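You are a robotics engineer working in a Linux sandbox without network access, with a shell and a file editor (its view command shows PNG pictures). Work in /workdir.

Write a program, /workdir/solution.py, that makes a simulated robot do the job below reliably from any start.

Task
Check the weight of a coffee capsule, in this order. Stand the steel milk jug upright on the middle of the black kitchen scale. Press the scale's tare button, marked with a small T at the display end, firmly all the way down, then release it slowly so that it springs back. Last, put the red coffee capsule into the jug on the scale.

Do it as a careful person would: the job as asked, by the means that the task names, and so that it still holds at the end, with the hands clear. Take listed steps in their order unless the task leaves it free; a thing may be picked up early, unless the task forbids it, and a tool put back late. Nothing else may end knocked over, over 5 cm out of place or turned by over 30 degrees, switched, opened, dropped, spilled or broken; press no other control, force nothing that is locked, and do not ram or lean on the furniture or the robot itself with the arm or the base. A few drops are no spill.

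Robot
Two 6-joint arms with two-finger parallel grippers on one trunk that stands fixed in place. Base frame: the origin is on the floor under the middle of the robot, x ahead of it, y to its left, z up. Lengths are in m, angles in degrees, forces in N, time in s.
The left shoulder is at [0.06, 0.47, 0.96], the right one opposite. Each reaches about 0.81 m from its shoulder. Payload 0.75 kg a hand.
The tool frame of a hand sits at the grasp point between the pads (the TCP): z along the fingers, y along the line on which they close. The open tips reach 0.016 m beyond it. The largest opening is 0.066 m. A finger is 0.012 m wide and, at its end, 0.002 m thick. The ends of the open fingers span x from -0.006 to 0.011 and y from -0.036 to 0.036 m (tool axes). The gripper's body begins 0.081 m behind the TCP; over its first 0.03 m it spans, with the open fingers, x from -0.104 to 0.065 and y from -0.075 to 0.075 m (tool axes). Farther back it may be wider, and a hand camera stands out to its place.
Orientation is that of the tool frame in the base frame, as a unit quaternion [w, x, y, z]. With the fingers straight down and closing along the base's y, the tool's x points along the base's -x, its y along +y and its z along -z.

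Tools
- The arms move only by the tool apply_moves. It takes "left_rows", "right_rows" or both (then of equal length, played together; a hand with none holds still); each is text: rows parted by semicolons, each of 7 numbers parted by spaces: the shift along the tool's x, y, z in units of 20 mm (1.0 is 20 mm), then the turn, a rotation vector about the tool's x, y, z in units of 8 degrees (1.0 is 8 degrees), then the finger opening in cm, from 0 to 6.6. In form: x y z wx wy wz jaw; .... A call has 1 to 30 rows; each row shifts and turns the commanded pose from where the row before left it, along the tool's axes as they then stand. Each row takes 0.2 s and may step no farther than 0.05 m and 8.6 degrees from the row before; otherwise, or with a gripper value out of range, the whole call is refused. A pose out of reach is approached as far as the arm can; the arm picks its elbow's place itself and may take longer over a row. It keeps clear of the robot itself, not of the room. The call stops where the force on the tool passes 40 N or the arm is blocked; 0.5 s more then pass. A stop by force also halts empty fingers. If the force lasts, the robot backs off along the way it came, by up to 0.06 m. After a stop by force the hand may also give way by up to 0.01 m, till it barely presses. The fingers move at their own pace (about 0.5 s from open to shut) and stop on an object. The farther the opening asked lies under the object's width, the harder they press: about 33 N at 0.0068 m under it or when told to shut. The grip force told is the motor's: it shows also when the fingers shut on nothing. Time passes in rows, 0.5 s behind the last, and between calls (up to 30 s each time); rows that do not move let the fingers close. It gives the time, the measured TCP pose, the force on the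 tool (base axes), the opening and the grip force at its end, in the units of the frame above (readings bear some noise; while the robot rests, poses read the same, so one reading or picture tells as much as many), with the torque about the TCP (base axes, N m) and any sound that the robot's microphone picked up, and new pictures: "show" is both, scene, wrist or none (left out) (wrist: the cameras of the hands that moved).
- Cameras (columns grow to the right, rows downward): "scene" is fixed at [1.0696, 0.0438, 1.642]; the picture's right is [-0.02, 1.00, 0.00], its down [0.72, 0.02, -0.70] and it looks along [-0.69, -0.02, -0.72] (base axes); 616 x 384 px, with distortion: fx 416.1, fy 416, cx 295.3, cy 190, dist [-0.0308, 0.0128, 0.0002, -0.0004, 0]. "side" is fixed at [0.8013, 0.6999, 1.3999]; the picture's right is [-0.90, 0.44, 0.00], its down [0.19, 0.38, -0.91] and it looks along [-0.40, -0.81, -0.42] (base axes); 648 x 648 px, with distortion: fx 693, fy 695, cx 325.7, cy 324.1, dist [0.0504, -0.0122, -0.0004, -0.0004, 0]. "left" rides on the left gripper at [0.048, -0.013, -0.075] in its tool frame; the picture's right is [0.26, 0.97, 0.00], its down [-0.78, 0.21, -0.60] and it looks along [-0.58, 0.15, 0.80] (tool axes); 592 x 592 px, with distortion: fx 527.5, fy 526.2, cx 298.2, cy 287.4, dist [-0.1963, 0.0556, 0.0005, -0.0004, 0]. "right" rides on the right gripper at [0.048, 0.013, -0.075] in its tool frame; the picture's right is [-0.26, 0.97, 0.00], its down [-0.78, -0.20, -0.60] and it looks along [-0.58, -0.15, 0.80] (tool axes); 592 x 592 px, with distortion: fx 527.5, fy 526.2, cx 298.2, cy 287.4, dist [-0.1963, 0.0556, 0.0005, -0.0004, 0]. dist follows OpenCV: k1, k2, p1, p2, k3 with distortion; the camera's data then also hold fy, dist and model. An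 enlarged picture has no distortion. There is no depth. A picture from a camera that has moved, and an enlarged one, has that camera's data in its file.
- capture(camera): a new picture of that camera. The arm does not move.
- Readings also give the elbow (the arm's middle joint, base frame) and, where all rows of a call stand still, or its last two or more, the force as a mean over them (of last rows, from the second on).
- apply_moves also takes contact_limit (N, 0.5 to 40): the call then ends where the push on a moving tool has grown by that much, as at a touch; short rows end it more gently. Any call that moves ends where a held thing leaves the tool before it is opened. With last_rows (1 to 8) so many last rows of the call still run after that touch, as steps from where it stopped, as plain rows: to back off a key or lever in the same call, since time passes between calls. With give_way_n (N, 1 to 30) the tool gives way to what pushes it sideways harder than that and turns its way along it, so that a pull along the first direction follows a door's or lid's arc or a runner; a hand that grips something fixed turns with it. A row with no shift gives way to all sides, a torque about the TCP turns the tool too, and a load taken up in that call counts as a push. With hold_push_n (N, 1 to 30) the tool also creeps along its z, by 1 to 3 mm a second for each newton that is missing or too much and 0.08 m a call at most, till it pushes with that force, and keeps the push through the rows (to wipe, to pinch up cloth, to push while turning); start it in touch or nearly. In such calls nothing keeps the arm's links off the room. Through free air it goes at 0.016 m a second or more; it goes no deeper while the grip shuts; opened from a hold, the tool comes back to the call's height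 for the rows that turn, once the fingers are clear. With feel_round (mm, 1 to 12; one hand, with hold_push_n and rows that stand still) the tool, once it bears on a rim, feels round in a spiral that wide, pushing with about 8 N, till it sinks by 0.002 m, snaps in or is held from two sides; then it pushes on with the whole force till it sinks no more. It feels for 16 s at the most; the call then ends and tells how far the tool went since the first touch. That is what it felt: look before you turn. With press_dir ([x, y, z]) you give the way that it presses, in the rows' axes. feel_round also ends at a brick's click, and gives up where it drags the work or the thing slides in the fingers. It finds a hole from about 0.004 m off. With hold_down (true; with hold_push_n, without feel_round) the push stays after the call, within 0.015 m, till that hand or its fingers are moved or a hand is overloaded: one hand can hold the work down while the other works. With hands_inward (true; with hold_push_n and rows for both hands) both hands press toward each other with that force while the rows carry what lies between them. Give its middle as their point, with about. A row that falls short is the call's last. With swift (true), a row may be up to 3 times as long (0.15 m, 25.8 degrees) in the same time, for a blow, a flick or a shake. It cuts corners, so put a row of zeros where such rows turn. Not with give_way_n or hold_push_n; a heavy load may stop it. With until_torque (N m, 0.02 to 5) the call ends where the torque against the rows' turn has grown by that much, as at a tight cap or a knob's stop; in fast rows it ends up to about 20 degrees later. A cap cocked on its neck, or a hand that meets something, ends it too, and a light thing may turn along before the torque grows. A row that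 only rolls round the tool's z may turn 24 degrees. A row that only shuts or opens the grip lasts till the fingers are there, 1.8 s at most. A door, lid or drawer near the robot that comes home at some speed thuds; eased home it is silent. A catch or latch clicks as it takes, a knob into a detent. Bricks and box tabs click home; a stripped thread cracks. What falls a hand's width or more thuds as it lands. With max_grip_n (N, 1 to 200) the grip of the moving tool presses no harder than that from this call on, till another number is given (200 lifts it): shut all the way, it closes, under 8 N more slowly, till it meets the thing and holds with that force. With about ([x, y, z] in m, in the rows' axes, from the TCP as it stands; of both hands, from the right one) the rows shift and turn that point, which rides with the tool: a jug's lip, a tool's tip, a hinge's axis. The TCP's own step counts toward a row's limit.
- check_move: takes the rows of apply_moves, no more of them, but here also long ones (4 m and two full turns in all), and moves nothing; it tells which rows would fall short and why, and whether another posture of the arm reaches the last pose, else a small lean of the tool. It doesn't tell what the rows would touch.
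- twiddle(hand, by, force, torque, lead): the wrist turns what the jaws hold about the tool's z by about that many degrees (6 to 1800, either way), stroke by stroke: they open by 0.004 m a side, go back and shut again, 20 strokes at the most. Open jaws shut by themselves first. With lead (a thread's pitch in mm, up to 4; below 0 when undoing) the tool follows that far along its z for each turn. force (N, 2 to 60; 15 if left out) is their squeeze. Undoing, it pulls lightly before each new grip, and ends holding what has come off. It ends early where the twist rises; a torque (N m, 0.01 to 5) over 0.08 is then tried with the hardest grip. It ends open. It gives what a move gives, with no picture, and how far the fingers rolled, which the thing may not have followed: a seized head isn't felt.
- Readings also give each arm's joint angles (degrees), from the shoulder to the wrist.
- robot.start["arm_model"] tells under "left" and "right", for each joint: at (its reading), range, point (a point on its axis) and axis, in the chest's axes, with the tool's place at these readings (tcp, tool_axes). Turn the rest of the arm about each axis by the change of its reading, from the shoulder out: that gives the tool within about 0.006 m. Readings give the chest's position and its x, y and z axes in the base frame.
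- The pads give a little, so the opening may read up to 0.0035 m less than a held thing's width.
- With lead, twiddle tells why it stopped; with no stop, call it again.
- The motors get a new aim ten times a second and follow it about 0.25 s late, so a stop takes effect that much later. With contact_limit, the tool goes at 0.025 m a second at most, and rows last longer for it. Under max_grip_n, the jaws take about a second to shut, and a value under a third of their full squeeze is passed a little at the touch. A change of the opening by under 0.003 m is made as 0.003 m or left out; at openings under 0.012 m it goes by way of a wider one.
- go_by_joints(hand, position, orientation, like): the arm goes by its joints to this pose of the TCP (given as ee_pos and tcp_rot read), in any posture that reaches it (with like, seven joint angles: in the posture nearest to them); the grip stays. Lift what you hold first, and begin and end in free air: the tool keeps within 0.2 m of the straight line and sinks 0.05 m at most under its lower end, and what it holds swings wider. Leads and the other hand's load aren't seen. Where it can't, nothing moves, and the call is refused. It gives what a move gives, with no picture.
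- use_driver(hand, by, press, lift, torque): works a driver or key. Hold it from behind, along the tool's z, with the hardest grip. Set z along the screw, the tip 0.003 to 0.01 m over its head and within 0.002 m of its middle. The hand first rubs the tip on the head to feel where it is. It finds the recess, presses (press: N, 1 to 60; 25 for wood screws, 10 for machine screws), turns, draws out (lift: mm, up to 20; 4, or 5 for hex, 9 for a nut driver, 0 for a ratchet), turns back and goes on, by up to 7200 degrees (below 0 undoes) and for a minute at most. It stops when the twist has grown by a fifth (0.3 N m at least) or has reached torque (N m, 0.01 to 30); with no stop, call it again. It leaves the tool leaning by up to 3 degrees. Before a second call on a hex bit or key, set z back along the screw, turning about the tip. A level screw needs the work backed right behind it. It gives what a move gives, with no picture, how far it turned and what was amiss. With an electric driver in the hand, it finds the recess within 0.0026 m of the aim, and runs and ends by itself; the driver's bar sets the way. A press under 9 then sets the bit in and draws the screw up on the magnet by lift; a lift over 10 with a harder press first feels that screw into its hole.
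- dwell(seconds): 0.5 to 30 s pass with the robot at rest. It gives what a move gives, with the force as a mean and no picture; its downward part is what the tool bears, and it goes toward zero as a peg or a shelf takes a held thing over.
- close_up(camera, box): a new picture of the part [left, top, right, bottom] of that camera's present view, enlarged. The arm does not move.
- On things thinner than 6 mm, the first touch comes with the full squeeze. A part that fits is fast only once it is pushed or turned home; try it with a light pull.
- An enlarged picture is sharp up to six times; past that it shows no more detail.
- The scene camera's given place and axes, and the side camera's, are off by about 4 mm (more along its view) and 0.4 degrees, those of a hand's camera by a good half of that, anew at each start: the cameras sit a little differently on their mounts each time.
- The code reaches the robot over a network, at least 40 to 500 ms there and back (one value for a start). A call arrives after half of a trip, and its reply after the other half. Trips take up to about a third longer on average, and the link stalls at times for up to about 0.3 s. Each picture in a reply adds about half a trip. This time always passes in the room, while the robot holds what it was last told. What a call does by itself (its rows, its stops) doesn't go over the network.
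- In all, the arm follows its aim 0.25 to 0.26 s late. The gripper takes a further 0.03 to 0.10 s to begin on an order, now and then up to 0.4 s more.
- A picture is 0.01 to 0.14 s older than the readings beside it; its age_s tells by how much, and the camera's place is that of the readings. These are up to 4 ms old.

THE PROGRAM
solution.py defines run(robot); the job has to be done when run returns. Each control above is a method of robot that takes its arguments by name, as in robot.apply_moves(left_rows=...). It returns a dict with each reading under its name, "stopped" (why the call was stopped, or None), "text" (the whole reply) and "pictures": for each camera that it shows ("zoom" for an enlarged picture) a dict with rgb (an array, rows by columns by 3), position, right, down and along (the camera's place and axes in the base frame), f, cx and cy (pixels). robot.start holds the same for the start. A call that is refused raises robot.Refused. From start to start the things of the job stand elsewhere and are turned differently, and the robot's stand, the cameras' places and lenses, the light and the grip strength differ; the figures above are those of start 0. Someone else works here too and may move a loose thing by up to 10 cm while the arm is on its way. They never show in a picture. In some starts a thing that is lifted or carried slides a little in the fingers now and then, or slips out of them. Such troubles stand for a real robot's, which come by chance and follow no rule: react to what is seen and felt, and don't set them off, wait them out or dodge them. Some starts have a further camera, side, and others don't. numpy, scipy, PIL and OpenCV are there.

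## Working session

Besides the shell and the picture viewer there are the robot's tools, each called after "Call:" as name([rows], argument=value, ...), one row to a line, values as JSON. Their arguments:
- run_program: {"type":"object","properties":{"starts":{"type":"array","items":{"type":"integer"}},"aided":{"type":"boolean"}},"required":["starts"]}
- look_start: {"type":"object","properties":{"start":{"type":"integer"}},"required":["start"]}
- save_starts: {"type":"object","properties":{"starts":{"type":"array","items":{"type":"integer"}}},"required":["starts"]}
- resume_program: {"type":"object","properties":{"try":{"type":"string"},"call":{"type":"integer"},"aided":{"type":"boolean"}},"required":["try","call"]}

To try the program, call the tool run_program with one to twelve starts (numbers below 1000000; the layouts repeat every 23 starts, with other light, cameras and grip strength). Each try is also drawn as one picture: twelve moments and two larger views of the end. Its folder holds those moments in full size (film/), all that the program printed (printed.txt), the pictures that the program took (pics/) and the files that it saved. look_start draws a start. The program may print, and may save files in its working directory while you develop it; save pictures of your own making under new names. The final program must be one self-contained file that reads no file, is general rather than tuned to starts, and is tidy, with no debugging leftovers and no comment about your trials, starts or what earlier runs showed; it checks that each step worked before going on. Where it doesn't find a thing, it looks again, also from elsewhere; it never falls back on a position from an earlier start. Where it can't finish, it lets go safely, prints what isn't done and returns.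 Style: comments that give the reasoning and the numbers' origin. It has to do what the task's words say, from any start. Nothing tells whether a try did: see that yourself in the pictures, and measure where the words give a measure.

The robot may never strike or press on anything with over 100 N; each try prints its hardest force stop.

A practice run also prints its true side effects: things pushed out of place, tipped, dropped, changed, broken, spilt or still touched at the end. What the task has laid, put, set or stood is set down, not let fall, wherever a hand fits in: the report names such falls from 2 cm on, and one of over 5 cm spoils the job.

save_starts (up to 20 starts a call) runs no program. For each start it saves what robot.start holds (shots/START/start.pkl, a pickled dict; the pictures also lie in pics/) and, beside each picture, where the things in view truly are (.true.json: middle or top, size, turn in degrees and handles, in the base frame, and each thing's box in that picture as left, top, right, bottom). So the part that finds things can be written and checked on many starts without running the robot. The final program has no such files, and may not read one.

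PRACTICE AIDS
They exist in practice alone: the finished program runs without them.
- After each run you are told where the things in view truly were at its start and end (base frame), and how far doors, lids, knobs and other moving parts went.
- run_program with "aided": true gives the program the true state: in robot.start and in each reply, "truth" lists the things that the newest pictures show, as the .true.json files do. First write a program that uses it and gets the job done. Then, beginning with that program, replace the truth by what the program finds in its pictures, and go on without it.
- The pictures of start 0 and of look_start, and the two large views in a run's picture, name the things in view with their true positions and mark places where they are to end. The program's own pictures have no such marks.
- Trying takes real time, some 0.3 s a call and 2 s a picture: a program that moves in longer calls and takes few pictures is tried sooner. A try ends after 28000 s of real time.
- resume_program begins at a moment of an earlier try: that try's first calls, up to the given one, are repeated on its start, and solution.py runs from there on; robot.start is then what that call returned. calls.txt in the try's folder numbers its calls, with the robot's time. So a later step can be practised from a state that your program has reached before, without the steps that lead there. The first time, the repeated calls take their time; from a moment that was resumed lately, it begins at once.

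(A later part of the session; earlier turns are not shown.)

```bash
cd /workdir; cat src/30_vision.py src/40_belief.py
```

```text
# ---------------------------------------------------------------- the things' shapes
# Measured in enlarged pictures. A thing's frame sits under its middle, on what it stands on.

SCALE_HALF, SCALE_CORNER, SCALE_TOP, SCALE_GLASS = (0.11, 0.085), 0.02, 0.018, 0.004
# The scale's x runs away from the display end. The pan is the part beyond the display.
DISPLAY, DISPLAY_HALF = (-0.0868, 0.0), (0.012, 0.030)
BUTTON, PAN = np.array([-0.0865, -0.055, 0.021]), np.array([0.018, 0.0, SCALE_TOP])
# The jug's x runs toward its handle, a bent tube whose middle line is given as (x, z).
JUG_HEIGHT, JUG_RIM, JUG_FOOT = 0.091, 0.037, 0.039
HANDLE = np.array([(38, 80), (44, 83.5), (52, 85), (60, 82), (66, 75), (70, 60), (69, 45),
                   (63, 30)]) / 1000
HANDLE_RADIUS = 0.0042
# The capsule's flange and cup as (radius, height).
CAPSULE_FLANGE = np.array([(18.5, 0), (18.5, 1)]) / 1000
CAPSULE_CUP = np.array([(15, 1), (14.4, 6), (13.7, 11), (12.9, 16), (12, 21), (7, 26)]) / 1000


def rings(profile, count=36):
    """Points on a round body, given as (radius, height) pairs."""
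    angle = np.linspace(0, 2 * np.pi, count, endpoint=False)
    return np.concatenate([np.c_[r * np.cos(angle), r * np.sin(angle), np.full(count, z)]
                           for r, z in profile])


def rounded_box(half, corner, spacing):
    """A rectangle's outline with round corners: points (x, y), counterclockwise."""
    angle = np.linspace(0, 2 * np.pi, 401)
    ray = np.c_[np.cos(angle), np.sin(angle)]
    line = np.sign(ray) * (np.array(half) - corner) + corner * ray
    run = np.r_[0, np.cumsum(norm(np.diff(line, axis=0)))]
    spots = np.arange(0, run[-1], spacing)
    return np.c_[np.interp(spots, run, line[:, X]), np.interp(spots, run, line[:, Y])]


# An outline is a list of edges, each (cue, points, tangents, outward directions). The cue
# names what changes in a picture on crossing the edge outward; see View.edge_strength.

def loop_edge(cue, line, height):
    points = np.c_[line, np.full(len(line), height)]
    tangents = np.roll(points, -1, axis=0) - np.roll(points, 1, axis=0)
    return cue, points, tangents, np.cross(tangents, [0, 0, 1])


def scale_outline(eye):
    body = loop_edge("to wood", rounded_box(SCALE_HALF, SCALE_CORNER, 0.006), SCALE_TOP)
    # On the near side the glass shows its edge, so the outline runs along its underside.
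    body[1][((eye - body[1]) * body[3]).sum(axis=1) > 0, Z] -= SCALE_GLASS
    return [body, loop_edge("to dark", rounded_box(DISPLAY_HALF, 1e-4, 0.004) + DISPLAY, SCALE_TOP)]


def jug_outline(eye):
    """The steel outside mirrors the table and hardly shows. The mouth and the top of the
    handle mirror the room and show no colour."""
    angle = np.linspace(-np.pi, np.pi, 90, endpoint=False)
    radius = JUG_RIM + 0.0093 * np.exp(-(wrap(angle - np.pi) / (17.5 * DEG)) ** 2)   # the spout
    edges = [loop_edge("rim", radius[:, None] * np.c_[np.cos(angle), np.sin(angle)], JUG_HEIGHT)]
    x = np.linspace(0.044, 0.063, 7)
    middle = np.c_[x, 0 * x, np.interp(x, *HANDLE[:5].T)]
    tangents = np.gradient(middle, axis=0)
    across = np.cross(tangents, eye - middle)
    across /= norm(across)[:, None]
    return edges + [("to wood", middle + out * HANDLE_RADIUS, tangents, out)
                    for out in (across, -across)]


def capsule_outline(eye):
    """The parts of the flange's and the cup's outlines that the other does not cover."""
    sight = -eye / norm(eye)
    right = np.cross(sight, [0.01, 0, 1])
    axes = np.array([right, np.cross(sight, right)]) / norm(right)
    hulls = []
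    for profile in CAPSULE_FLANGE, CAPSULE_CUP:
        points = rings(profile)
        seen = np.float32(1000 * (points - eye) @ axes.T / ((points - eye) @ sight)[:, None])
        order = cv2.convexHull(seen, returnPoints=False).ravel()
        hulls.append((points[order], seen[order]))
    edges = []
    for (points, seen), (_, other) in zip(hulls, hulls[::-1]):
        free = [cv2.pointPolygonTest(other, tuple(spot), False) < 0 for spot in seen]
        tangents = np.roll(points, -1, axis=0) - np.roll(points, 1, axis=0)
        edges.append(("from red", points[free], tangents[free], (points - points.mean(0))[free]))
    return edges


def fingers_outline(opening):
    """Each finger's two edges and its tip, as the hand's camera sees them against wood."""
    edges = []
    for side in 1, -1:
        corners = finger_corners(opening, side, np.linspace(0.003, 0.035, 12))
        tip = finger_corners(opening, side, 0.0)
        for line, out in ((corners[3], (1, 0, 0)), (corners[0], (0, -side, 0)),
                          (np.linspace(tip[0], tip[2], 6)[1:-1], (0, -side, 0.3))):
            edges.append(("to wood", line, np.gradient(line, axis=0), np.tile(out, (len(line), 1))))
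    return edges


OUTLINE = {"scale": scale_outline, "jug": jug_outline, "capsule": capsule_outline}
OUTLINE_HEIGHT = {"scale": SCALE_TOP, "jug": JUG_HEIGHT, "capsule": 0.012}


# ---------------------------------------------------------------- pictures

def sample(image, spots):
    return cv2.remap(image, np.float32(spots), None, cv2.INTER_LINEAR)


class View:
    """A picture, freed of distortion, in three measures that the light hardly changes."""

    PAD = 40                                # pixels, for the corners that straightening moves out

    def __init__(self, camera, picture):
        self.camera = camera
        axes = np.c_[picture["right"], picture["down"], picture["along"]]
        self.pose = pose_of(picture["position"], Rotation.from_matrix(axes))
        rgb = np.float32(picture["rgb"])
        f, cx, cy = picture["f"], picture["cx"], picture["cy"]
        pad = self.PAD
        self.focal, self.centre = f, np.array([cx + pad, cy + pad])
        maps = cv2.initUndistortRectifyMap(
            np.array([[f, 0, cx], [0, picture.get("fy", f), cy], [0, 0, 1]]),
            np.array(picture.get("dist", [0] * 5), float), None,
            np.array([[f, 0, cx + pad], [0, f, cy + pad], [0, 0, 1]]),
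            (rgb.shape[1] + 2 * pad, rgb.shape[0] + 2 * pad), cv2.CV_32FC2)[0]
        self.visible = cv2.erode(sample(np.ones(rgb.shape[:2], np.float32), maps), np.ones((7, 7)))
        self.rgb = cv2.GaussianBlur(sample(rgb, maps), (0, 0), 0.8)
        red, green, blue = np.moveaxis(self.rgb, -1, 0)
        # Measures for edges are linear in the colours, so that blur does not move an edge, and
        # are scaled by the brightest spot near by. The 60 keeps dark grain from counting.
        near = cv2.GaussianBlur(cv2.dilate(red + green, np.ones((11, 11))), (0, 0), 2) + 60
        self.yellow = 1.3 * (red - blue) / near
        self.unred = 1.5 * (green - 0.3 * red) / near
        self.light = 0.6 * (red + green + blue) / near
        # Wood comes to about 0.45 in `wood` and grey things to 0.1; the capsule comes to 0.5
        # in `red` and wood to 0.1.
        self.wood = (red - blue) / (red + blue + 60)
        self.red = (red - green) / (red + green + 60)
        wooden = green[self.wood > 0.3]
        self.white = np.float32(blue > 0.9 * (np.median(wooden) if wooden.size else 255))

    def project(self, points):
        """Pixels of points in the camera's frame; those behind it land far outside."""
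        return self.focal * points[..., :2] / np.maximum(points[..., 2:], 1e-4) + self.centre

    def cover(self, points, margin):
        """A mask of what a convex body, given in the camera's frame, covers."""
        mask = np.zeros_like(self.visible)
        if points[:, Z].max() > 0.01:
            hull = cv2.convexHull(np.int32(self.project(points[points[:, Z] > 0.01])))
            cv2.fillConvexPoly(mask, hull, 1)
            cv2.polylines(mask, [hull], True, 1, 2 * margin)
        return mask

    def hide(self, points, margin):
        self.visible = self.visible * (1 - self.cover(points, margin))

    def edge_strength(self, cue, lines):
        """The step over two pixels along lines of pixels that cross an edge outward."""
        def step(image):
            values = sample(image, lines)
            return values[:, 2:] - values[:, :-2]
        if cue == "rim":
            return np.maximum(step(self.yellow), 0.4 * abs(step(self.light)))
        return {"to wood": lambda: step(self.yellow), "to dark": lambda: -step(self.light),
                "from red": lambda: step(self.unred)}[cue]()

    def find_edges(self, pose, edges, reach):
        """Looks for an outline up to `reach` pixels from where `pose` puts it. Gives, for the
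        points found: the point, the edge's normal and its pixel; and the number in view."""
        found, in_view = [], 0
        offsets = np.arange(-reach - 1, reach + 2)
        for cue, points, tangents, outward in edges:
            if len(points) == 0:
                continue
            spots = self.project(place(pose, points))
            along, out = (self.project(place(pose, points + 1e-3 * d)) - spots
                          for d in (tangents, outward))
            normals = along[:, ::-1] * (1, -1) / (norm(along)[:, None] + 1e-12)
            normals *= np.sign((normals * out).sum(axis=1))[:, None]
            lines = spots[:, None] + offsets[:, None] * normals[:, None]
            seen = sample(self.visible, lines).min(axis=1) > 0.5
            strength = self.edge_strength(cue, lines)
            # Of two edges alike, the nearer is taken; a parabola places it between pixels.
            weighted = strength * (1 - 0.4 * abs(offsets[1:-1]) / reach)
            best = np.clip(weighted.argmax(axis=1), 1, 2 * reach - 1)
            a, b, c = (strength[np.arange(len(best)), best + k] for k in (-1, 0, 1))
            offset = best - reach + np.clip((a - c) / np.minimum(2 * (a + c) - 4 * b, -1e-6), -1, 1)
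            good = seen & (b > 0.04)        # wood grain and picture noise stay under this
            found.append((points[good], normals[good], (spots + offset[:, None] * normals)[good]))
            in_view += seen.sum()
        return *(np.concatenate(part) for part in zip(*found)), in_view

    def fit(self, outline, guess, spread, start, reach):
        """Fits a thing's pose in the camera's frame to its outline. The fit begins at `start`
        and is drawn toward `guess` as far as the covariance `spread` says. Gives the step from
        the guess, the picture's information about it, the share of the outline in view that
        fits, and the share that is in view."""
        step, prior = step_between(guess, start), np.linalg.inv(spread)
        millimetre = self.focal * 0.001 / norm(start[:3, 3])       # in pixels
        tolerance = max(1.0, 0.5 * millimetre)
        for width in np.geomspace(max(reach * 1000 * millimetre, 3), 2 * tolerance + 1, 4):
            pose = guess @ from_step(step)
            edges = outline(np.linalg.inv(pose)[:3, 3])
            points, normals, pixels, in_view = self.find_edges(pose, edges, round(width))
            if len(points) < 8:
                return step, np.zeros((6, 6)), 0.0, 0.0

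            def misses(step):
                seen = self.project(place(guess @ from_step(step), points))
                return ((seen - pixels) * normals).sum(axis=1)

            for scale in np.geomspace(max(width / 2, tolerance), max(width / 5, tolerance), 4):
                miss = misses(step)
                slopes = np.array([misses(step + 1e-6 * d) - miss for d in np.eye(6)]).T / 1e-6
                # Outliers fade out. Neighbours err alike, so four count as one.
                weights = 1 / (1 + (miss / scale) ** 2) ** 2 / (4 * scale ** 2)
                information = slopes.T @ (weights[:, None] * slopes)
                step = step - np.linalg.solve(information + prior,
                                              slopes.T @ (weights * miss) + prior @ step)
        support = (abs(misses(step)) < tolerance).sum() / in_view
        return step, information, support, in_view / sum(len(edge[1]) for edge in edges)

    def search(self, name, camera, centre, span):
        """Seeks a thing in a bird's-eye map of the plane of its outline, `span` metres to each
        side of `centre`. Gives the map's points, their scores and the best yaw at each."""
        # The map's cells are as coarse as the thing allows; its rim holds a whole outline.
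        cell, rim = {"scale": (0.004, 37), "jug": (0.0025, 28), "capsule": (0.003, 10)}[name]
        size, inner = 2 * round(span / cell) + 1, np.s_[rim:-rim, rim:-rim]
        axis = (np.arange(size + 2 * rim) - size // 2 - rim) * cell
        grid = np.stack(np.broadcast_arrays(axis, axis[:, None], 0.0), axis=-1) + centre
        pixels = self.project(place(np.linalg.inv(camera), grid))
        seen = cv2.erode(sample(self.visible, pixels), np.ones((5, 5)))
        if name == "capsule":
            redness = np.clip(sample(self.red, pixels) / 0.15 - 1.3, 0, 1) * seen
            return grid[inner], cv2.GaussianBlur(redness, (0, 0), 4)[inner], np.zeros((size, size))

        def slope(image):
            # Slopes are capped, so that a long faint edge outweighs a short strong one.
            both = np.array(np.gradient(cv2.GaussianBlur(sample(image, pixels), (0, 0), 1.1)))
            return both[::-1] * seen / np.maximum(np.hypot(*both), 0.04)

        to_wood, to_dark = slope(self.wood), -slope(self.light)
        yaws = np.arange(0, 360, 5 if name == "scale" else 10) * DEG
        scores = np.zeros((len(yaws), size, size), np.float32)
        for cue, points, _, outward in OUTLINE[name](np.array([0, 0, 1.0])):
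            cells = np.int32(np.round(place(turn(Z, yaws), points[::2]) / cell)) + rim
            outs = place(turn(Z, yaws), (outward / norm(outward)[:, None])[::2]).tolist()
            for score, spots, directions in zip(scores, cells, outs):
                for (column, row, _), (x, y, _) in zip(spots, directions):
                    wood, dark = (x * field[X, row:row + size, column:column + size]
                                  + y * field[Y, row:row + size, column:column + size]
                                  for field in (to_wood, to_dark))
                    score += (np.maximum(wood, 0.6 * abs(dark)) if cue == "rim"
                              else dark if cue == "to dark" else wood)
        best = scores.max(axis=0)
        if name == "jug":                   # unlike a saucer or a cup, it is not white inside
            best *= cv2.blur(sample(self.white, pixels), (21, 21))[inner] < 0.6
        return grid[inner], best, yaws[scores.argmax(axis=0)]

    def red_in_jug(self, jug):
        """The share of the mouth of a jug at this pose that shows the capsule or its images."""
        mouth = rings([(radius, JUG_HEIGHT) for radius in np.linspace(0.002, 0.032, 16)], 60)
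        return (sample(self.red, self.project(place(jug, mouth))[None]) > 0.25).mean()

    def read_display(self, scale):
        """What a scale at this pose shows: "zero", "weight", or None if it can't be read."""
        cell = 0.0003
        right, up = np.meshgrid(np.arange(-0.027, 0.027, cell), np.arange(0.0105, -0.0105, -cell))
        pixels = self.project(place(scale, np.stack(np.broadcast_arrays(
            DISPLAY[X] + up, DISPLAY[Y] - right, SCALE_TOP), axis=-1)))
        if sample(self.visible, pixels).min() < 0.5:
            return None
        # Closing over 4 mm takes the strokes out and leaves the ground with its glare.
        face = sample(self.rgb[..., 1], pixels)
        ground = cv2.morphologyEx(face, cv2.MORPH_CLOSE, np.ones((15, 15)))
        depth = 1 - face / (ground + 1)
        ink = np.uint8(depth > max(0.5 * np.percentile(depth, 98), 0.1))
        boxes = sorted((left, top, width, height) for left, top, width, height, _
                       in cv2.connectedComponentsWithStats(ink)[2][1:] if height * cell > 0.007)
        # The text is a number and "g", set in the middle: else glare has wiped out a part.
        if len(boxes) < 2 or abs(right[0, (boxes[0][0] + boxes[-1][0] + boxes[-1][2]) // 2]) > 0.003:
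            return None
        left, top, width, height = boxes[0]
        hollow = not ink[top + height // 3:top + 2 * height // 3, left + width // 2].any()
        return "zero" if len(boxes) == 2 and hollow else "weight"


# ---------------------------------------------------------------- what is where

class Belief:
    """A Kalman filter over the things' places and over what is wrong with the readings.

    The hands lie degrees off their readings, but mostly by a steady error in each joint. So
    every sighting corrects those errors along with the thing's place, and a hand's own last
    look decides where it stands against the thing that it is about to touch."""

    # Joint errors and a shift of the arm: these give the "2 to 6 degrees" of the robot's data.
    ARM = np.r_[np.array([0.8, 0.8, 0.8, 2.2, 2.2, 2.2]) * DEG, [0.002] * 3]
    # How much of that changes with posture, between two looks.
    DRIFT = np.r_[np.array([0.04, 0.06, 0.06, 0.15, 0.15, 0.15]) * DEG, [0.0004] * 3]
    FIXED_CAMERA = np.r_[0.004, 0.004, 0.006, [0.4 * DEG] * 3]     # from the robot's data
    HAND_CAMERA = FIXED_CAMERA / 2
    # What one sighting errs by, however sharp the picture: the shapes are not exact.
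    SIGHTING = np.r_[[0.0006] * 3, 0.8 * DEG, 0.8 * DEG, 0.3 * DEG]
    LOST = np.r_[0.03, 0.03, 20 * DEG]

    def __init__(self):
        # The worktop is first taken to lie 6 cm under the shoulders, give or take 2 cm.
        spreads = {"table": [0.02], "scale": self.LOST, "jug": self.LOST, "capsule": self.LOST,
                   "scene camera": self.FIXED_CAMERA, "side camera": self.FIXED_CAMERA}
        for side in SHOULDER:
            spreads.update({side: self.ARM, f"{side} camera": self.HAND_CAMERA})
        ends = np.cumsum([len(spread) for spread in spreads.values()])
        self.part = {name: np.arange(end - len(spreads[name]), end)
                     for name, end in zip(spreads, ends)}
        self.cover = np.diag(np.concatenate(list(spreads.values())) ** 2)
        self.state = np.zeros(ends[-1])
        self.state[self.part["table"]] = SHOULDER["left"][Z] - 0.06
        self.stands_on = {}                 # the things found, and their feet's height over the table

    def __getitem__(self, name):
        return self.state[self.part[name]]

    @property
    def table(self):
        return self["table"][0]

    def thing(self, name):
        x, y, yaw = self[name]
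        yaw = 0.0 if name == "capsule" else yaw     # it is round
        return shift(x, y, self.table + self.stands_on[name]) @ turn(Z, yaw)

    def tool(self, side, joints):
        """Where the tool truly is at these readings."""
        return shift(*self[side][6:]) @ forward(side, joints + self[side][:6])

    def joints(self, side, tool):
        """The readings at which the tool is truly at this pose."""
        return inverse(side, shift(*-self[side][6:]) @ tool) - self[side][:6]

    def camera(self, view):
        pose = view.pose
        if view.camera in SHOULDER:
            pose = self.tool(view.camera, inverse(view.camera, view.tool)) @ view.mount
        return pose @ from_step(self[f"{view.camera} camera"])

    def in_view(self, view, name):
        """A thing's pose in a camera's frame."""
        return np.linalg.inv(self.camera(view)) @ self.thing(name)

    def drift(self, side):
        self.cover[self.part[side], self.part[side]] += self.DRIFT ** 2

    def put(self, name, spot, height, spread):
        """Forgets a thing's place and takes this (x, y, yaw) for it."""
        part = self.part[name]
        self.state[part], self.stands_on[name] = spot, height
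        self.cover[part, :] = self.cover[:, part] = 0
        self.cover[part, part] = np.square(spread)

    def expect(self, pose_now):
        """A pose that depends on the state, its slopes by the state, and its covariance."""
        state, pose, slopes = self.state, pose_now(), []
        for nudge in 1e-6 * np.eye(len(state)):
            self.state = state + nudge
            slopes.append(step_between(pose, pose_now()) / 1e-6)
        self.state, slopes = state, np.array(slopes).T
        return pose, slopes, slopes @ self.cover @ slopes.T

    def correct(self, slopes, spread, step, information):
        """The Kalman update, in a form that lets a picture tell nothing about some direction."""
        link = self.cover @ slopes.T
        self.state = self.state + link @ np.linalg.solve(spread, step)
        self.cover -= link @ np.linalg.solve(information @ spread + np.eye(6), information) @ link.T
        self.cover = (self.cover + self.cover.T) / 2

    def see_fingers(self, view, opening):
        """Finds how a hand's camera sits against its fingers. Tells whether they showed."""
        guess, slopes, spread = self.expect(lambda: np.linalg.inv(
            view.mount @ from_step(self[f"{view.camera} camera"])))
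        spread += np.diag(self.SIGHTING / 10) ** 2
        step, information, support, _ = view.fit(lambda eye: fingers_outline(opening), guess,
                                                 spread, guess, 0.005)
        if support > 0.7:
            self.correct(slopes, spread, step, information)
        return support > 0.7

    def sighting(self, view, name, start=None, reach=0.008, least_share=0.45):
        """Fits a thing's outline near its believed place. Gives the share of the outline that
        fits (0 if too little shows or the pose is implausible), the pose and the update."""
        guess, slopes, spread = self.expect(lambda: self.in_view(view, name))
        spread += np.diag(self.SIGHTING) ** 2
        step, information, support, share = view.fit(OUTLINE[name], guess, spread,
                                                     guess if start is None else start, reach)
        # 25 is passed by chance once in 3000 times, with six degrees of freedom.
        if share < least_share or step @ np.linalg.solve(spread, step) > 25:
            support = 0.0
        found = guess @ from_step(step)
        if name == "jug":                   # unlike a saucer or a cup, it is not white inside
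            inside = view.project(place(found, rings([(0.85 * JUG_RIM, JUG_HEIGHT)])))
            support *= sample(view.white, inside[None]).mean() < 0.6
        return support, found, (slopes, spread, step, information)

    def candidates(self, view, name, centre, span, count):
        """The likeliest places of a thing within `span` of `centre`, on the table or on the
        scale, each as (x, y, yaw) and the height that it stands at."""
        camera, layers = self.camera(view), []
        for height in 0.0, SCALE_TOP:
            plane = np.r_[centre[:2], self.table + height + OUTLINE_HEIGHT[name]]
            eye = camera[:3, 3] - plane
            if eye[Z] < np.sin(25 * DEG) * norm(eye):
                return []                   # seen this flat, any round thing might pass for it
            grid, scores, yaws = view.search(name, camera, plane, span)
            on_scale = np.zeros(scores.shape, bool)
            if name != "scale" and "scale" in self.stands_on:
                local = place(np.linalg.inv(self.thing("scale")), grid)
                on_scale = np.all(abs(local[..., :2]) < SCALE_HALF, axis=-1)
            layers.append((scores * (on_scale == (height > 0)), yaws))
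            if not on_scale.any():
                break
        scores, yaws = np.swapaxes(layers, 0, 1)
        places = []
        while len(places) < count and scores.max() > 0:
            level, row, column = np.unravel_index(scores.argmax(), scores.shape)
            places.append((np.r_[grid[row, column, :2], yaws[level, row, column]], level * SCALE_TOP))
            scores[:, norm(grid - grid[row, column]) < 0.03] = 0
        return places

    def see(self, view, name, centre, span):
        """Seeks a thing within `span` of the point `centre` and takes in what the picture
        tells. Gives "there", "moved", or None if it is not found.
        True outlines fit by 0.6 to 0.95, chance ones by under 0.45."""
        known, kept = name in self.stands_on, 0.0
        if known:
            kept, _, same = self.sighting(view, name, least_share=0.25)
        before, trials = (self.state.copy(), self.cover.copy(), dict(self.stands_on)), []
        for spot, height in self.candidates(view, name, centre, span, 3) if kept < 0.75 else []:
            self.put(name, spot, height, self.LOST)
            trials.append((*self.sighting(view, name), spot, height))
            if trials[-1][0] > 0.75:
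                break
        self.state, self.cover, self.stands_on = before
        support, found, update, spot, height = max(trials, key=lambda trial: trial[0],
                                                   default=[0.0] * 5)
        if known and support > kept:
            # The thing may only seem out of place because the camera is not where it is read.
            again, _, better = self.sighting(view, name, found, 0.002)
            if again > kept:
                kept, same = again, better
        if kept > max(support - 0.1, 0.55):
            self.correct(*same)
            return "there"
        if support < 0.5:
            return None
        self.put(name, spot, height, self.LOST)
        self.correct(*update)
        return "moved"
```

```bash
cd /workdir; cat src/50_station.py src/55_looker.py
```

```text
# ---------------------------------------------------------------- keeping clear

def hand_points(opening):
    """Points on the hand's surface, in tool axes: fingers, the bar that they slide on, the
    housings that stand out to either side of it, and the wrist."""
    back = np.r_[np.arange(0, 0.033, 0.004), 0.05, 0.07]
    fingers = [finger_corners(opening, side, back).reshape(-1, 3) for side in (1, -1)]
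    body = [(x, y, z) for x in (-0.035, 0, 0.035) for y in np.linspace(-0.075, 0.075, 7)
            for z in (-0.081, -0.111)]
    body += [(x, y, z) for y in (-0.024, 0.024) for x, z in (
        (0.056, -0.069), (0.068, -0.085), (-0.07, -0.083), (-0.104, -0.096), (-0.104, -0.12),
        (0.04, -0.15), (-0.04, -0.15), (0.04, -0.2), (-0.04, -0.2))]
    return np.concatenate(fingers + [body])


def box_gap(points, middle, half):
    """Distance from a box; below 0 inside it."""
    over = abs(points - middle) - half
    return norm(np.maximum(over, 0)) + np.minimum(over.max(axis=-1), 0)


def drum_gap(points, radius, height):
    """Distance from an upright cylinder on the origin; below 0 inside it."""
    return box_gap(np.stack([norm(points[..., :2]), points[..., Z]], axis=-1), 0, (radius, height))


def thing_gap(name, points):
    """Distance from a thing, for points in its own frame."""
    if name == "scale":
        return box_gap(points, 0, (*SCALE_HALF, BUTTON[Z]))
    if name == "capsule":
        return drum_gap(points, CAPSULE_CUP[0, 0], CAPSULE_CUP[-1, 1])
    return np.minimum(drum_gap(points, JUG_FOOT, JUG_HEIGHT),       # with handle and spout
                      box_gap(points, (0.013, 0, 0.06), (0.061, HANDLE_RADIUS, 0.03)))


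class FreeMap:
    """Where the worktop has been seen to be bare. All else counts as low clutter."""

    CLUTTER_HEIGHT = 0.022                  # a saucer's
    CELL, CORNER, SIZE = 0.003, np.array([0.1, -0.75]), (270, 500)      # all that the arms reach

    def __init__(self):
        self.bare = np.zeros(self.SIZE, np.uint8)
        self.room = np.zeros(self.SIZE)     # how far each cell is from one that is not bare

    def add(self, view, wood, camera, table):
        """A cell is bare if the sight lines through the space over it all end on `wood`."""
        cells = np.moveaxis(np.indices(self.SIZE), 0, -1) * self.CELL + self.CORNER
        bare = np.ones(self.SIZE, np.uint8)
        for height in table + np.linspace(0, self.CLUTTER_HEIGHT, 3):
            points = place(np.linalg.inv(camera), np.insert(cells, Z, height, axis=-1))
            bare &= sample(view.visible * wood, view.project(points)) > 0.5
        # Each view is trimmed by what it may be off, or two together could wipe out a thin spoon.
        doubt = 0.003 if view.camera in SHOULDER else 0.009
        self.bare |= self.CELL * cv2.distanceTransform(bare, cv2.DIST_L2, 5) > doubt
        self.room = self.CELL * cv2.distanceTransform(self.bare, cv2.DIST_L2, 5)

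    def gap(self, points, table):
        cells = np.clip(np.round((points[..., :2] - self.CORNER) / self.CELL), 0,
                        np.subtract(self.SIZE, 1)).astype(int)
        return np.maximum(self.room[cells[..., X], cells[..., Y]],
                          points[..., Z] - table - self.CLUTTER_HEIGHT)


# ---------------------------------------------------------------- moving among the things

class Mover:
    """Moves the hands to true poses, as the belief has them."""

    # Hands travel this high over the table, so that a held capsule passes 2 cm over the jug.
    TRAVEL_HEIGHT = SCALE_TOP + JUG_HEIGHT + 0.045

    def __init__(self, robot):
        self.robot, self.belief, self.free = robot, Belief(), FreeMap()
        self.arms = {side: Arm(robot, side) for side in SHOULDER}
        self.busy = None                    # the arm that is out of its parking place

    def where(self, arm):
        return self.belief.tool(arm.side, arm.joints)

    def gap(self, points, ignore=()):
        """How far these points are from clutter and from the things known."""
        gaps = [thing_gap(name, place(np.linalg.inv(self.belief.thing(name)), points))
                for name in self.belief.stands_on if name not in ignore]
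        if "clutter" not in ignore:
            gaps.append(self.free.gap(points, self.belief.table))
        return np.min(gaps, axis=0)

    def clearance(self, arm, tools, opening, ignore=()):
        """The least gap of a hand at these poses, and of its forearm, a rod 7 cm thick."""
        waist, rise, bend = np.moveaxis(inverse(arm.side, tools)[..., :3], -1, 0)
        elbow = (shift(*SHOULDER[arm.side]) @ turn(Z, waist) @ turn(Y, -rise) @ shift(UPPER_ARM)
                 @ turn(Y, bend))
        forearm = place(elbow, np.outer(np.linspace(0, FOREARM, 7), (1, 0, 0)))
        return np.minimum(self.gap(place(tools, hand_points(opening)), ignore).min(axis=-1),
                          self.gap(forearm, ignore).min(axis=-1) - 0.035)

    def height(self, tools, opening):
        """How high the lowest point of a hand is over the table."""
        return place(tools, hand_points(opening))[..., Z].min(axis=-1) - self.belief.table

    # Up and down is done by the shoulder alone. That works at any reach, where going straight
    # up would run out of arm, and the other joints' friction keeps them where they are.

    def lifted(self, arm, tools, height):
        joints = self.belief.joints(arm.side, tools)
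        joints[..., RISE] += height / norm((tools @ TIPS)[..., :2, 3] - SHOULDER[arm.side][:2])
        return self.belief.tool(arm.side, joints)

    def raised(self, arm, joints):
        """These joint angles with the upper arm raised till the hand is at travel height."""
        options = joints + np.outer(np.arange(0, 50) * DEG, np.eye(6)[RISE])
        heights = self.height(self.belief.tool(arm.side, options), arm.jaw)
        return options[np.argmax(heights > self.TRAVEL_HEIGHT)]

    def follow(self, arm, path, pace, learn=True):
        path = np.array(path)
        if leeway(path).min() < min(-3 * DEG, leeway(arm.joints) - DEG):
            raise Trouble(f"the {arm.side} arm cannot reach that far")
        if self.busy is not arm:
            self.park()
            self.busy = arm
        for _ in range(3):
            stopped = arm.follow(path, pace, learn)
            if not stopped:
                return
            # With the elbow nearly straight, the joints' friction alone can read as 40 N.
            if "force" not in stopped or arm.joints[BEND] > 40 * DEG:
                break
            path = path[norm(path - arm.joints).argmin():]
        raise Trouble(f"the {arm.side} arm {stopped}")

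    def swing(self, arm, tool, pace=0.012, learn=True):
        """A short move with each joint turning evenly. Nothing is to be learnt about friction
        from a move that ends against something."""
        self.follow(arm, [self.belief.joints(arm.side, tool)], pace, learn)

    def rise(self, arm):
        self.follow(arm, [self.raised(arm, arm.joints)], 0.025)

    def travel(self, arm, tool):
        """Takes a hand to a pose: directly if that way is clear, else over the top."""
        goal = self.belief.joints(arm.side, tool)
        way = self.belief.tool(arm.side, np.linspace(arm.joints, goal, 20))
        gaps = np.minimum(self.clearance(arm, way, arm.jaw), self.height(way, arm.jaw))
        if gaps.min() > min(0.05, gaps[0] - 0.002, gaps[-1] - 0.002):
            self.follow(arm, [goal], 0.035)
        else:
            count = int(abs(goal - arm.joints).max() / (15 * DEG)) + 3
            top = [self.raised(arm, joints) for joints in np.linspace(arm.joints, goal, count)]
            self.follow(arm, top + [goal], 0.04)

    def straight(self, arm, tool):
        """Moves the fingertips on a straight line, at 12 mm a row."""
        start, end = self.where(arm) @ TIPS, tool @ TIPS
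        step = step_between(start, end)
        count = int(max(norm(step[:3]) / 0.012, norm(step[3:]) / (5 * DEG))) + 1
        poses = np.array([start @ from_step(step * (k + 1) / count) for k in range(count)])
        self.follow(arm, self.belief.joints(arm.side, poses @ np.linalg.inv(TIPS)), 0.04)

    def settle(self, arm, tool):
        """Goes straight to a pose and corrects what friction leaves, to 2 mm if it can."""
        for _ in range(4):
            self.straight(arm, tool)
            miss = norm((tool @ TIPS - self.where(arm) @ TIPS)[:3, 3])
            if miss < 0.002:
                return
        if miss > 0.007:
            raise Trouble(f"something holds the {arm.side} hand back")

    def parking(self, arm):
        """Ahead of its shoulder and high, where a hand is out of the way and out of sight."""
        return hand_at(SHOULDER[arm.side] + (0.24, 0, 0.19), 0, 0)

    def park(self):
        if self.busy:
            self.travel(self.busy, self.parking(self.busy))
            self.busy = None


# ---------------------------------------------------------------- looking for the things

class Looker(Mover):
    """Keeps the belief up to date with the fixed cameras and the hands' cameras."""

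    # From this far a thing's outline fits between the open fingers in a hand's picture.
    VIEW_DISTANCE = {"scale": 0.33, "jug": 0.21, "capsule": 0.18}
    WORKTOP, WORKTOP_SPAN = np.array([0.5, 0.0]), 0.5       # a square round all that the arms reach

    def __init__(self, robot):
        super().__init__(robot)
        self.fixed_views = {camera: View(camera, robot.start["pictures"][camera])
                            for camera in ("scene", "side") if camera in robot.start["pictures"]}
        self.fingers_seen = set()
        self.refuted = []                   # (name, x, y) where a close look showed nothing

    def hand_view(self, arm):
        """A picture from a hand's camera, with its fingers blanked out."""
        view = View(arm.side, self.robot.capture(camera=arm.side)["pictures"][arm.side])
        view.mount, view.tool = arm.mount, view.pose @ np.linalg.inv(arm.mount)
        if arm.side not in self.fingers_seen and self.belief.see_fingers(view, arm.opening):
            self.fingers_seen.add(arm.side)
        tool = np.linalg.inv(view.mount @ from_step(self.belief[f"{arm.side} camera"]))
        for side in 1, -1:
            corners = finger_corners(arm.opening, side, np.linspace(0, 0.06, 7)).reshape(-1, 3)
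            view.hide(place(tool, corners), 5 if arm.side in self.fingers_seen else 20)
        self.belief.drift(arm.side)
        return view

    def fixed_view(self, camera):
        return View(camera, self.robot.capture(camera=camera)["pictures"][camera])

    def close_up(self, camera, point, span):
        """An enlarged picture of `span` metres round a point, with the busy hand blanked out.
        None if the camera does not cover that point."""
        whole = self.fixed_views[camera]
        to_camera = np.linalg.inv(self.belief.camera(whole))
        seen = place(to_camera, point[None])[0]
        pixel, radius = whole.project(seen) - View.PAD, whole.focal * span / norm(seen)
        size = np.array(whole.visible.shape[::-1]) - 2 * View.PAD
        if np.any(pixel < 0) or np.any(pixel > size):
            return None
        box = np.clip([pixel - radius, pixel + radius], 0, size).astype(int).ravel().tolist()
        view = View(camera, self.robot.close_up(camera=camera, box=box)["pictures"]["zoom"])
        if self.busy:
            hand = hand_points(self.busy.opening)
            for part in hand[:, Z] > -0.04, hand[:, Z] < -0.03:     # the fingers and the body
                view.hide(place(to_camera @ self.where(self.busy), hand[part]), 8)
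        return view

    def middle(self, name):
        return self.belief.thing(name)[:3, 3] + (0, 0, OUTLINE_HEIGHT[name])

    def past_jug(self, view):
        """The view without what the jug covers; its steel shows other things where they are not."""
        view = copy.copy(view)
        if "jug" in self.belief.stands_on:
            body = rings([(JUG_FOOT + 0.004, 0), (JUG_FOOT + 0.004, JUG_HEIGHT)])
            view.hide(place(self.belief.in_view(view, "jug"), body), 3)
        return view

    def see(self, view, name, centre, span=0.15):
        """By default as far round as someone may have moved a thing, and half as much again."""
        if view is None:
            return None
        return self.belief.see(view if name == "jug" else self.past_jug(view), name, centre, span)

    def map_clutter(self, view):
        wood = np.float32(view.wood > 0.28)
        if "capsule" in self.belief.stands_on:      # known by its shape, so not clutter
            body = rings(np.r_[CAPSULE_FLANGE, CAPSULE_CUP] + (0.002, 0))
            wood = np.maximum(wood, view.cover(place(self.belief.in_view(view, "capsule"), body), 2))
        self.free.add(self.past_jug(view), wood, self.belief.camera(view), self.belief.table)

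    def viewpoints(self, arm, point, distance):
        """Hand poses from which the camera sees a point between and ahead of the fingertips,
        the steepest view first."""
        heading, lean = combinations(np.arange(-60, 61, 15), np.arange(-15, 46, 5))
        tools = hand_at((0, 0, 0), bearing(point - SHOULDER[arm.side]) + heading, lean)
        cameras = tools @ arm.mount
        sight = cameras[:, :3, :3] @ np.array([0, -0.18, 1]) / np.hypot(0.18, 1)
        tools[:, :3, 3] += point - distance * sight - cameras[:, :3, 3]
        joints = self.belief.joints(arm.side, tools)
        good = (leeway(joints) > 3 * DEG) & (self.clearance(arm, tools, WIDE_OPEN) > 0.025)
        order = np.argsort(abs(lean) + 0.3 * abs(heading)
                           + np.maximum(40 * DEG - joints[:, BEND], 0))
        return tools[order[good[order]]]

    def look_from(self, arm, tool):
        self.travel(arm, tool)
        if arm.jaw < WIDE_OPEN:
            arm.set_jaw(WIDE_OPEN)
        return self.hand_view(arm)

    def find(self, name):
        """Seeks a thing all over the worktop: with the fixed cameras, then with the hands'."""
        self.park()
        for camera in self.fixed_views:
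            view = self.past_jug(self.fixed_view(camera))
            for spot, height in self.belief.candidates(view, name, self.WORKTOP, self.WORKTOP_SPAN, 6):
                point = np.r_[spot[:2], self.belief.table + height + OUTLINE_HEIGHT[name]]
                if any(name == other and norm(point[:2] - at) < 0.03 for other, at in self.refuted):
                    continue
                span = self.VIEW_DISTANCE[name] / 2
                if self.see(self.close_up(camera, point, span), name, point, 0.05):
                    return
        # Each view from 0.35 m covers about 0.3 m of the worktop.
        for arm in self.arms.values():
            for x, y in (0.4, 0.4), (0.62, 0.4), (0.58, 0.15), (0.38, 0.15), (0.45, 0.0):
                point = np.array([x, y * np.sign(SHOULDER[arm.side][Y]), self.belief.table])
                for tool in self.viewpoints(arm, point, 0.38)[:1]:
                    if self.see(self.look_from(arm, tool), name, point, 0.25):
                        return
        raise Trouble(f"the {name} is nowhere to be seen")

    def inspect(self, arm, name):
        """Looks at a thing from close by, till it is seen where it was believed to be.
        If it does not show, looks from farther off. Gives the last view."""
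        farther = False
        for _ in range(6):
            point = self.middle(name)
            tools = self.viewpoints(arm, point, self.VIEW_DISTANCE[name] + 0.12 * farther)
            if len(tools) == 0:
                break
            view = self.look_from(arm, tools[0])
            seen = self.see(view, name, point)
            if seen == "there" and not farther:
                self.map_clutter(view)
                return view
            if seen is None and farther:
                self.refuted.append((name, point[:2]))
                break
            farther = seen is None
        del self.belief.stands_on[name]
        raise Trouble(f"the {name} is not where it was thought to be")

    def check_unmoved(self, name):
        """A check by the scene camera, for when the hand's own has no view. It is good to some
        millimetres only, so it changes the belief only if the thing is 15 mm away or more."""
        before, point = copy.deepcopy(self.belief), self.middle(name)
        self.see(self.close_up("scene", point, 0.2), name, point)
        if norm(self.middle(name) - point) > 0.015:
            raise Trouble(f"the {name} has been moved")
        self.belief = before

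    def confirm(self, arm, name):
        """The last look before a touch, from where the hand has lined up."""
        seen = self.see(self.hand_view(arm), name, self.middle(name))
        if seen == "moved":
            raise Trouble(f"the {name} has been moved")
        if seen is None:
            self.check_unmoved(name)

    def read_display(self, arm):
        """Reads the scale's display; from other sides as well, if glare hides it."""
        point = place(self.belief.thing("scale"), np.array([[*DISPLAY, SCALE_TOP]]))[0]
        tools = self.viewpoints(arm, point, 0.22)
        for tool in tools[::len(tools) // 3 + 1]:
            view = self.look_from(arm, tool)
            self.see(view, "scale", self.middle("scale"))
            reading = view.read_display(self.belief.in_view(view, "scale"))
            if reading:
                return reading
        return None
```

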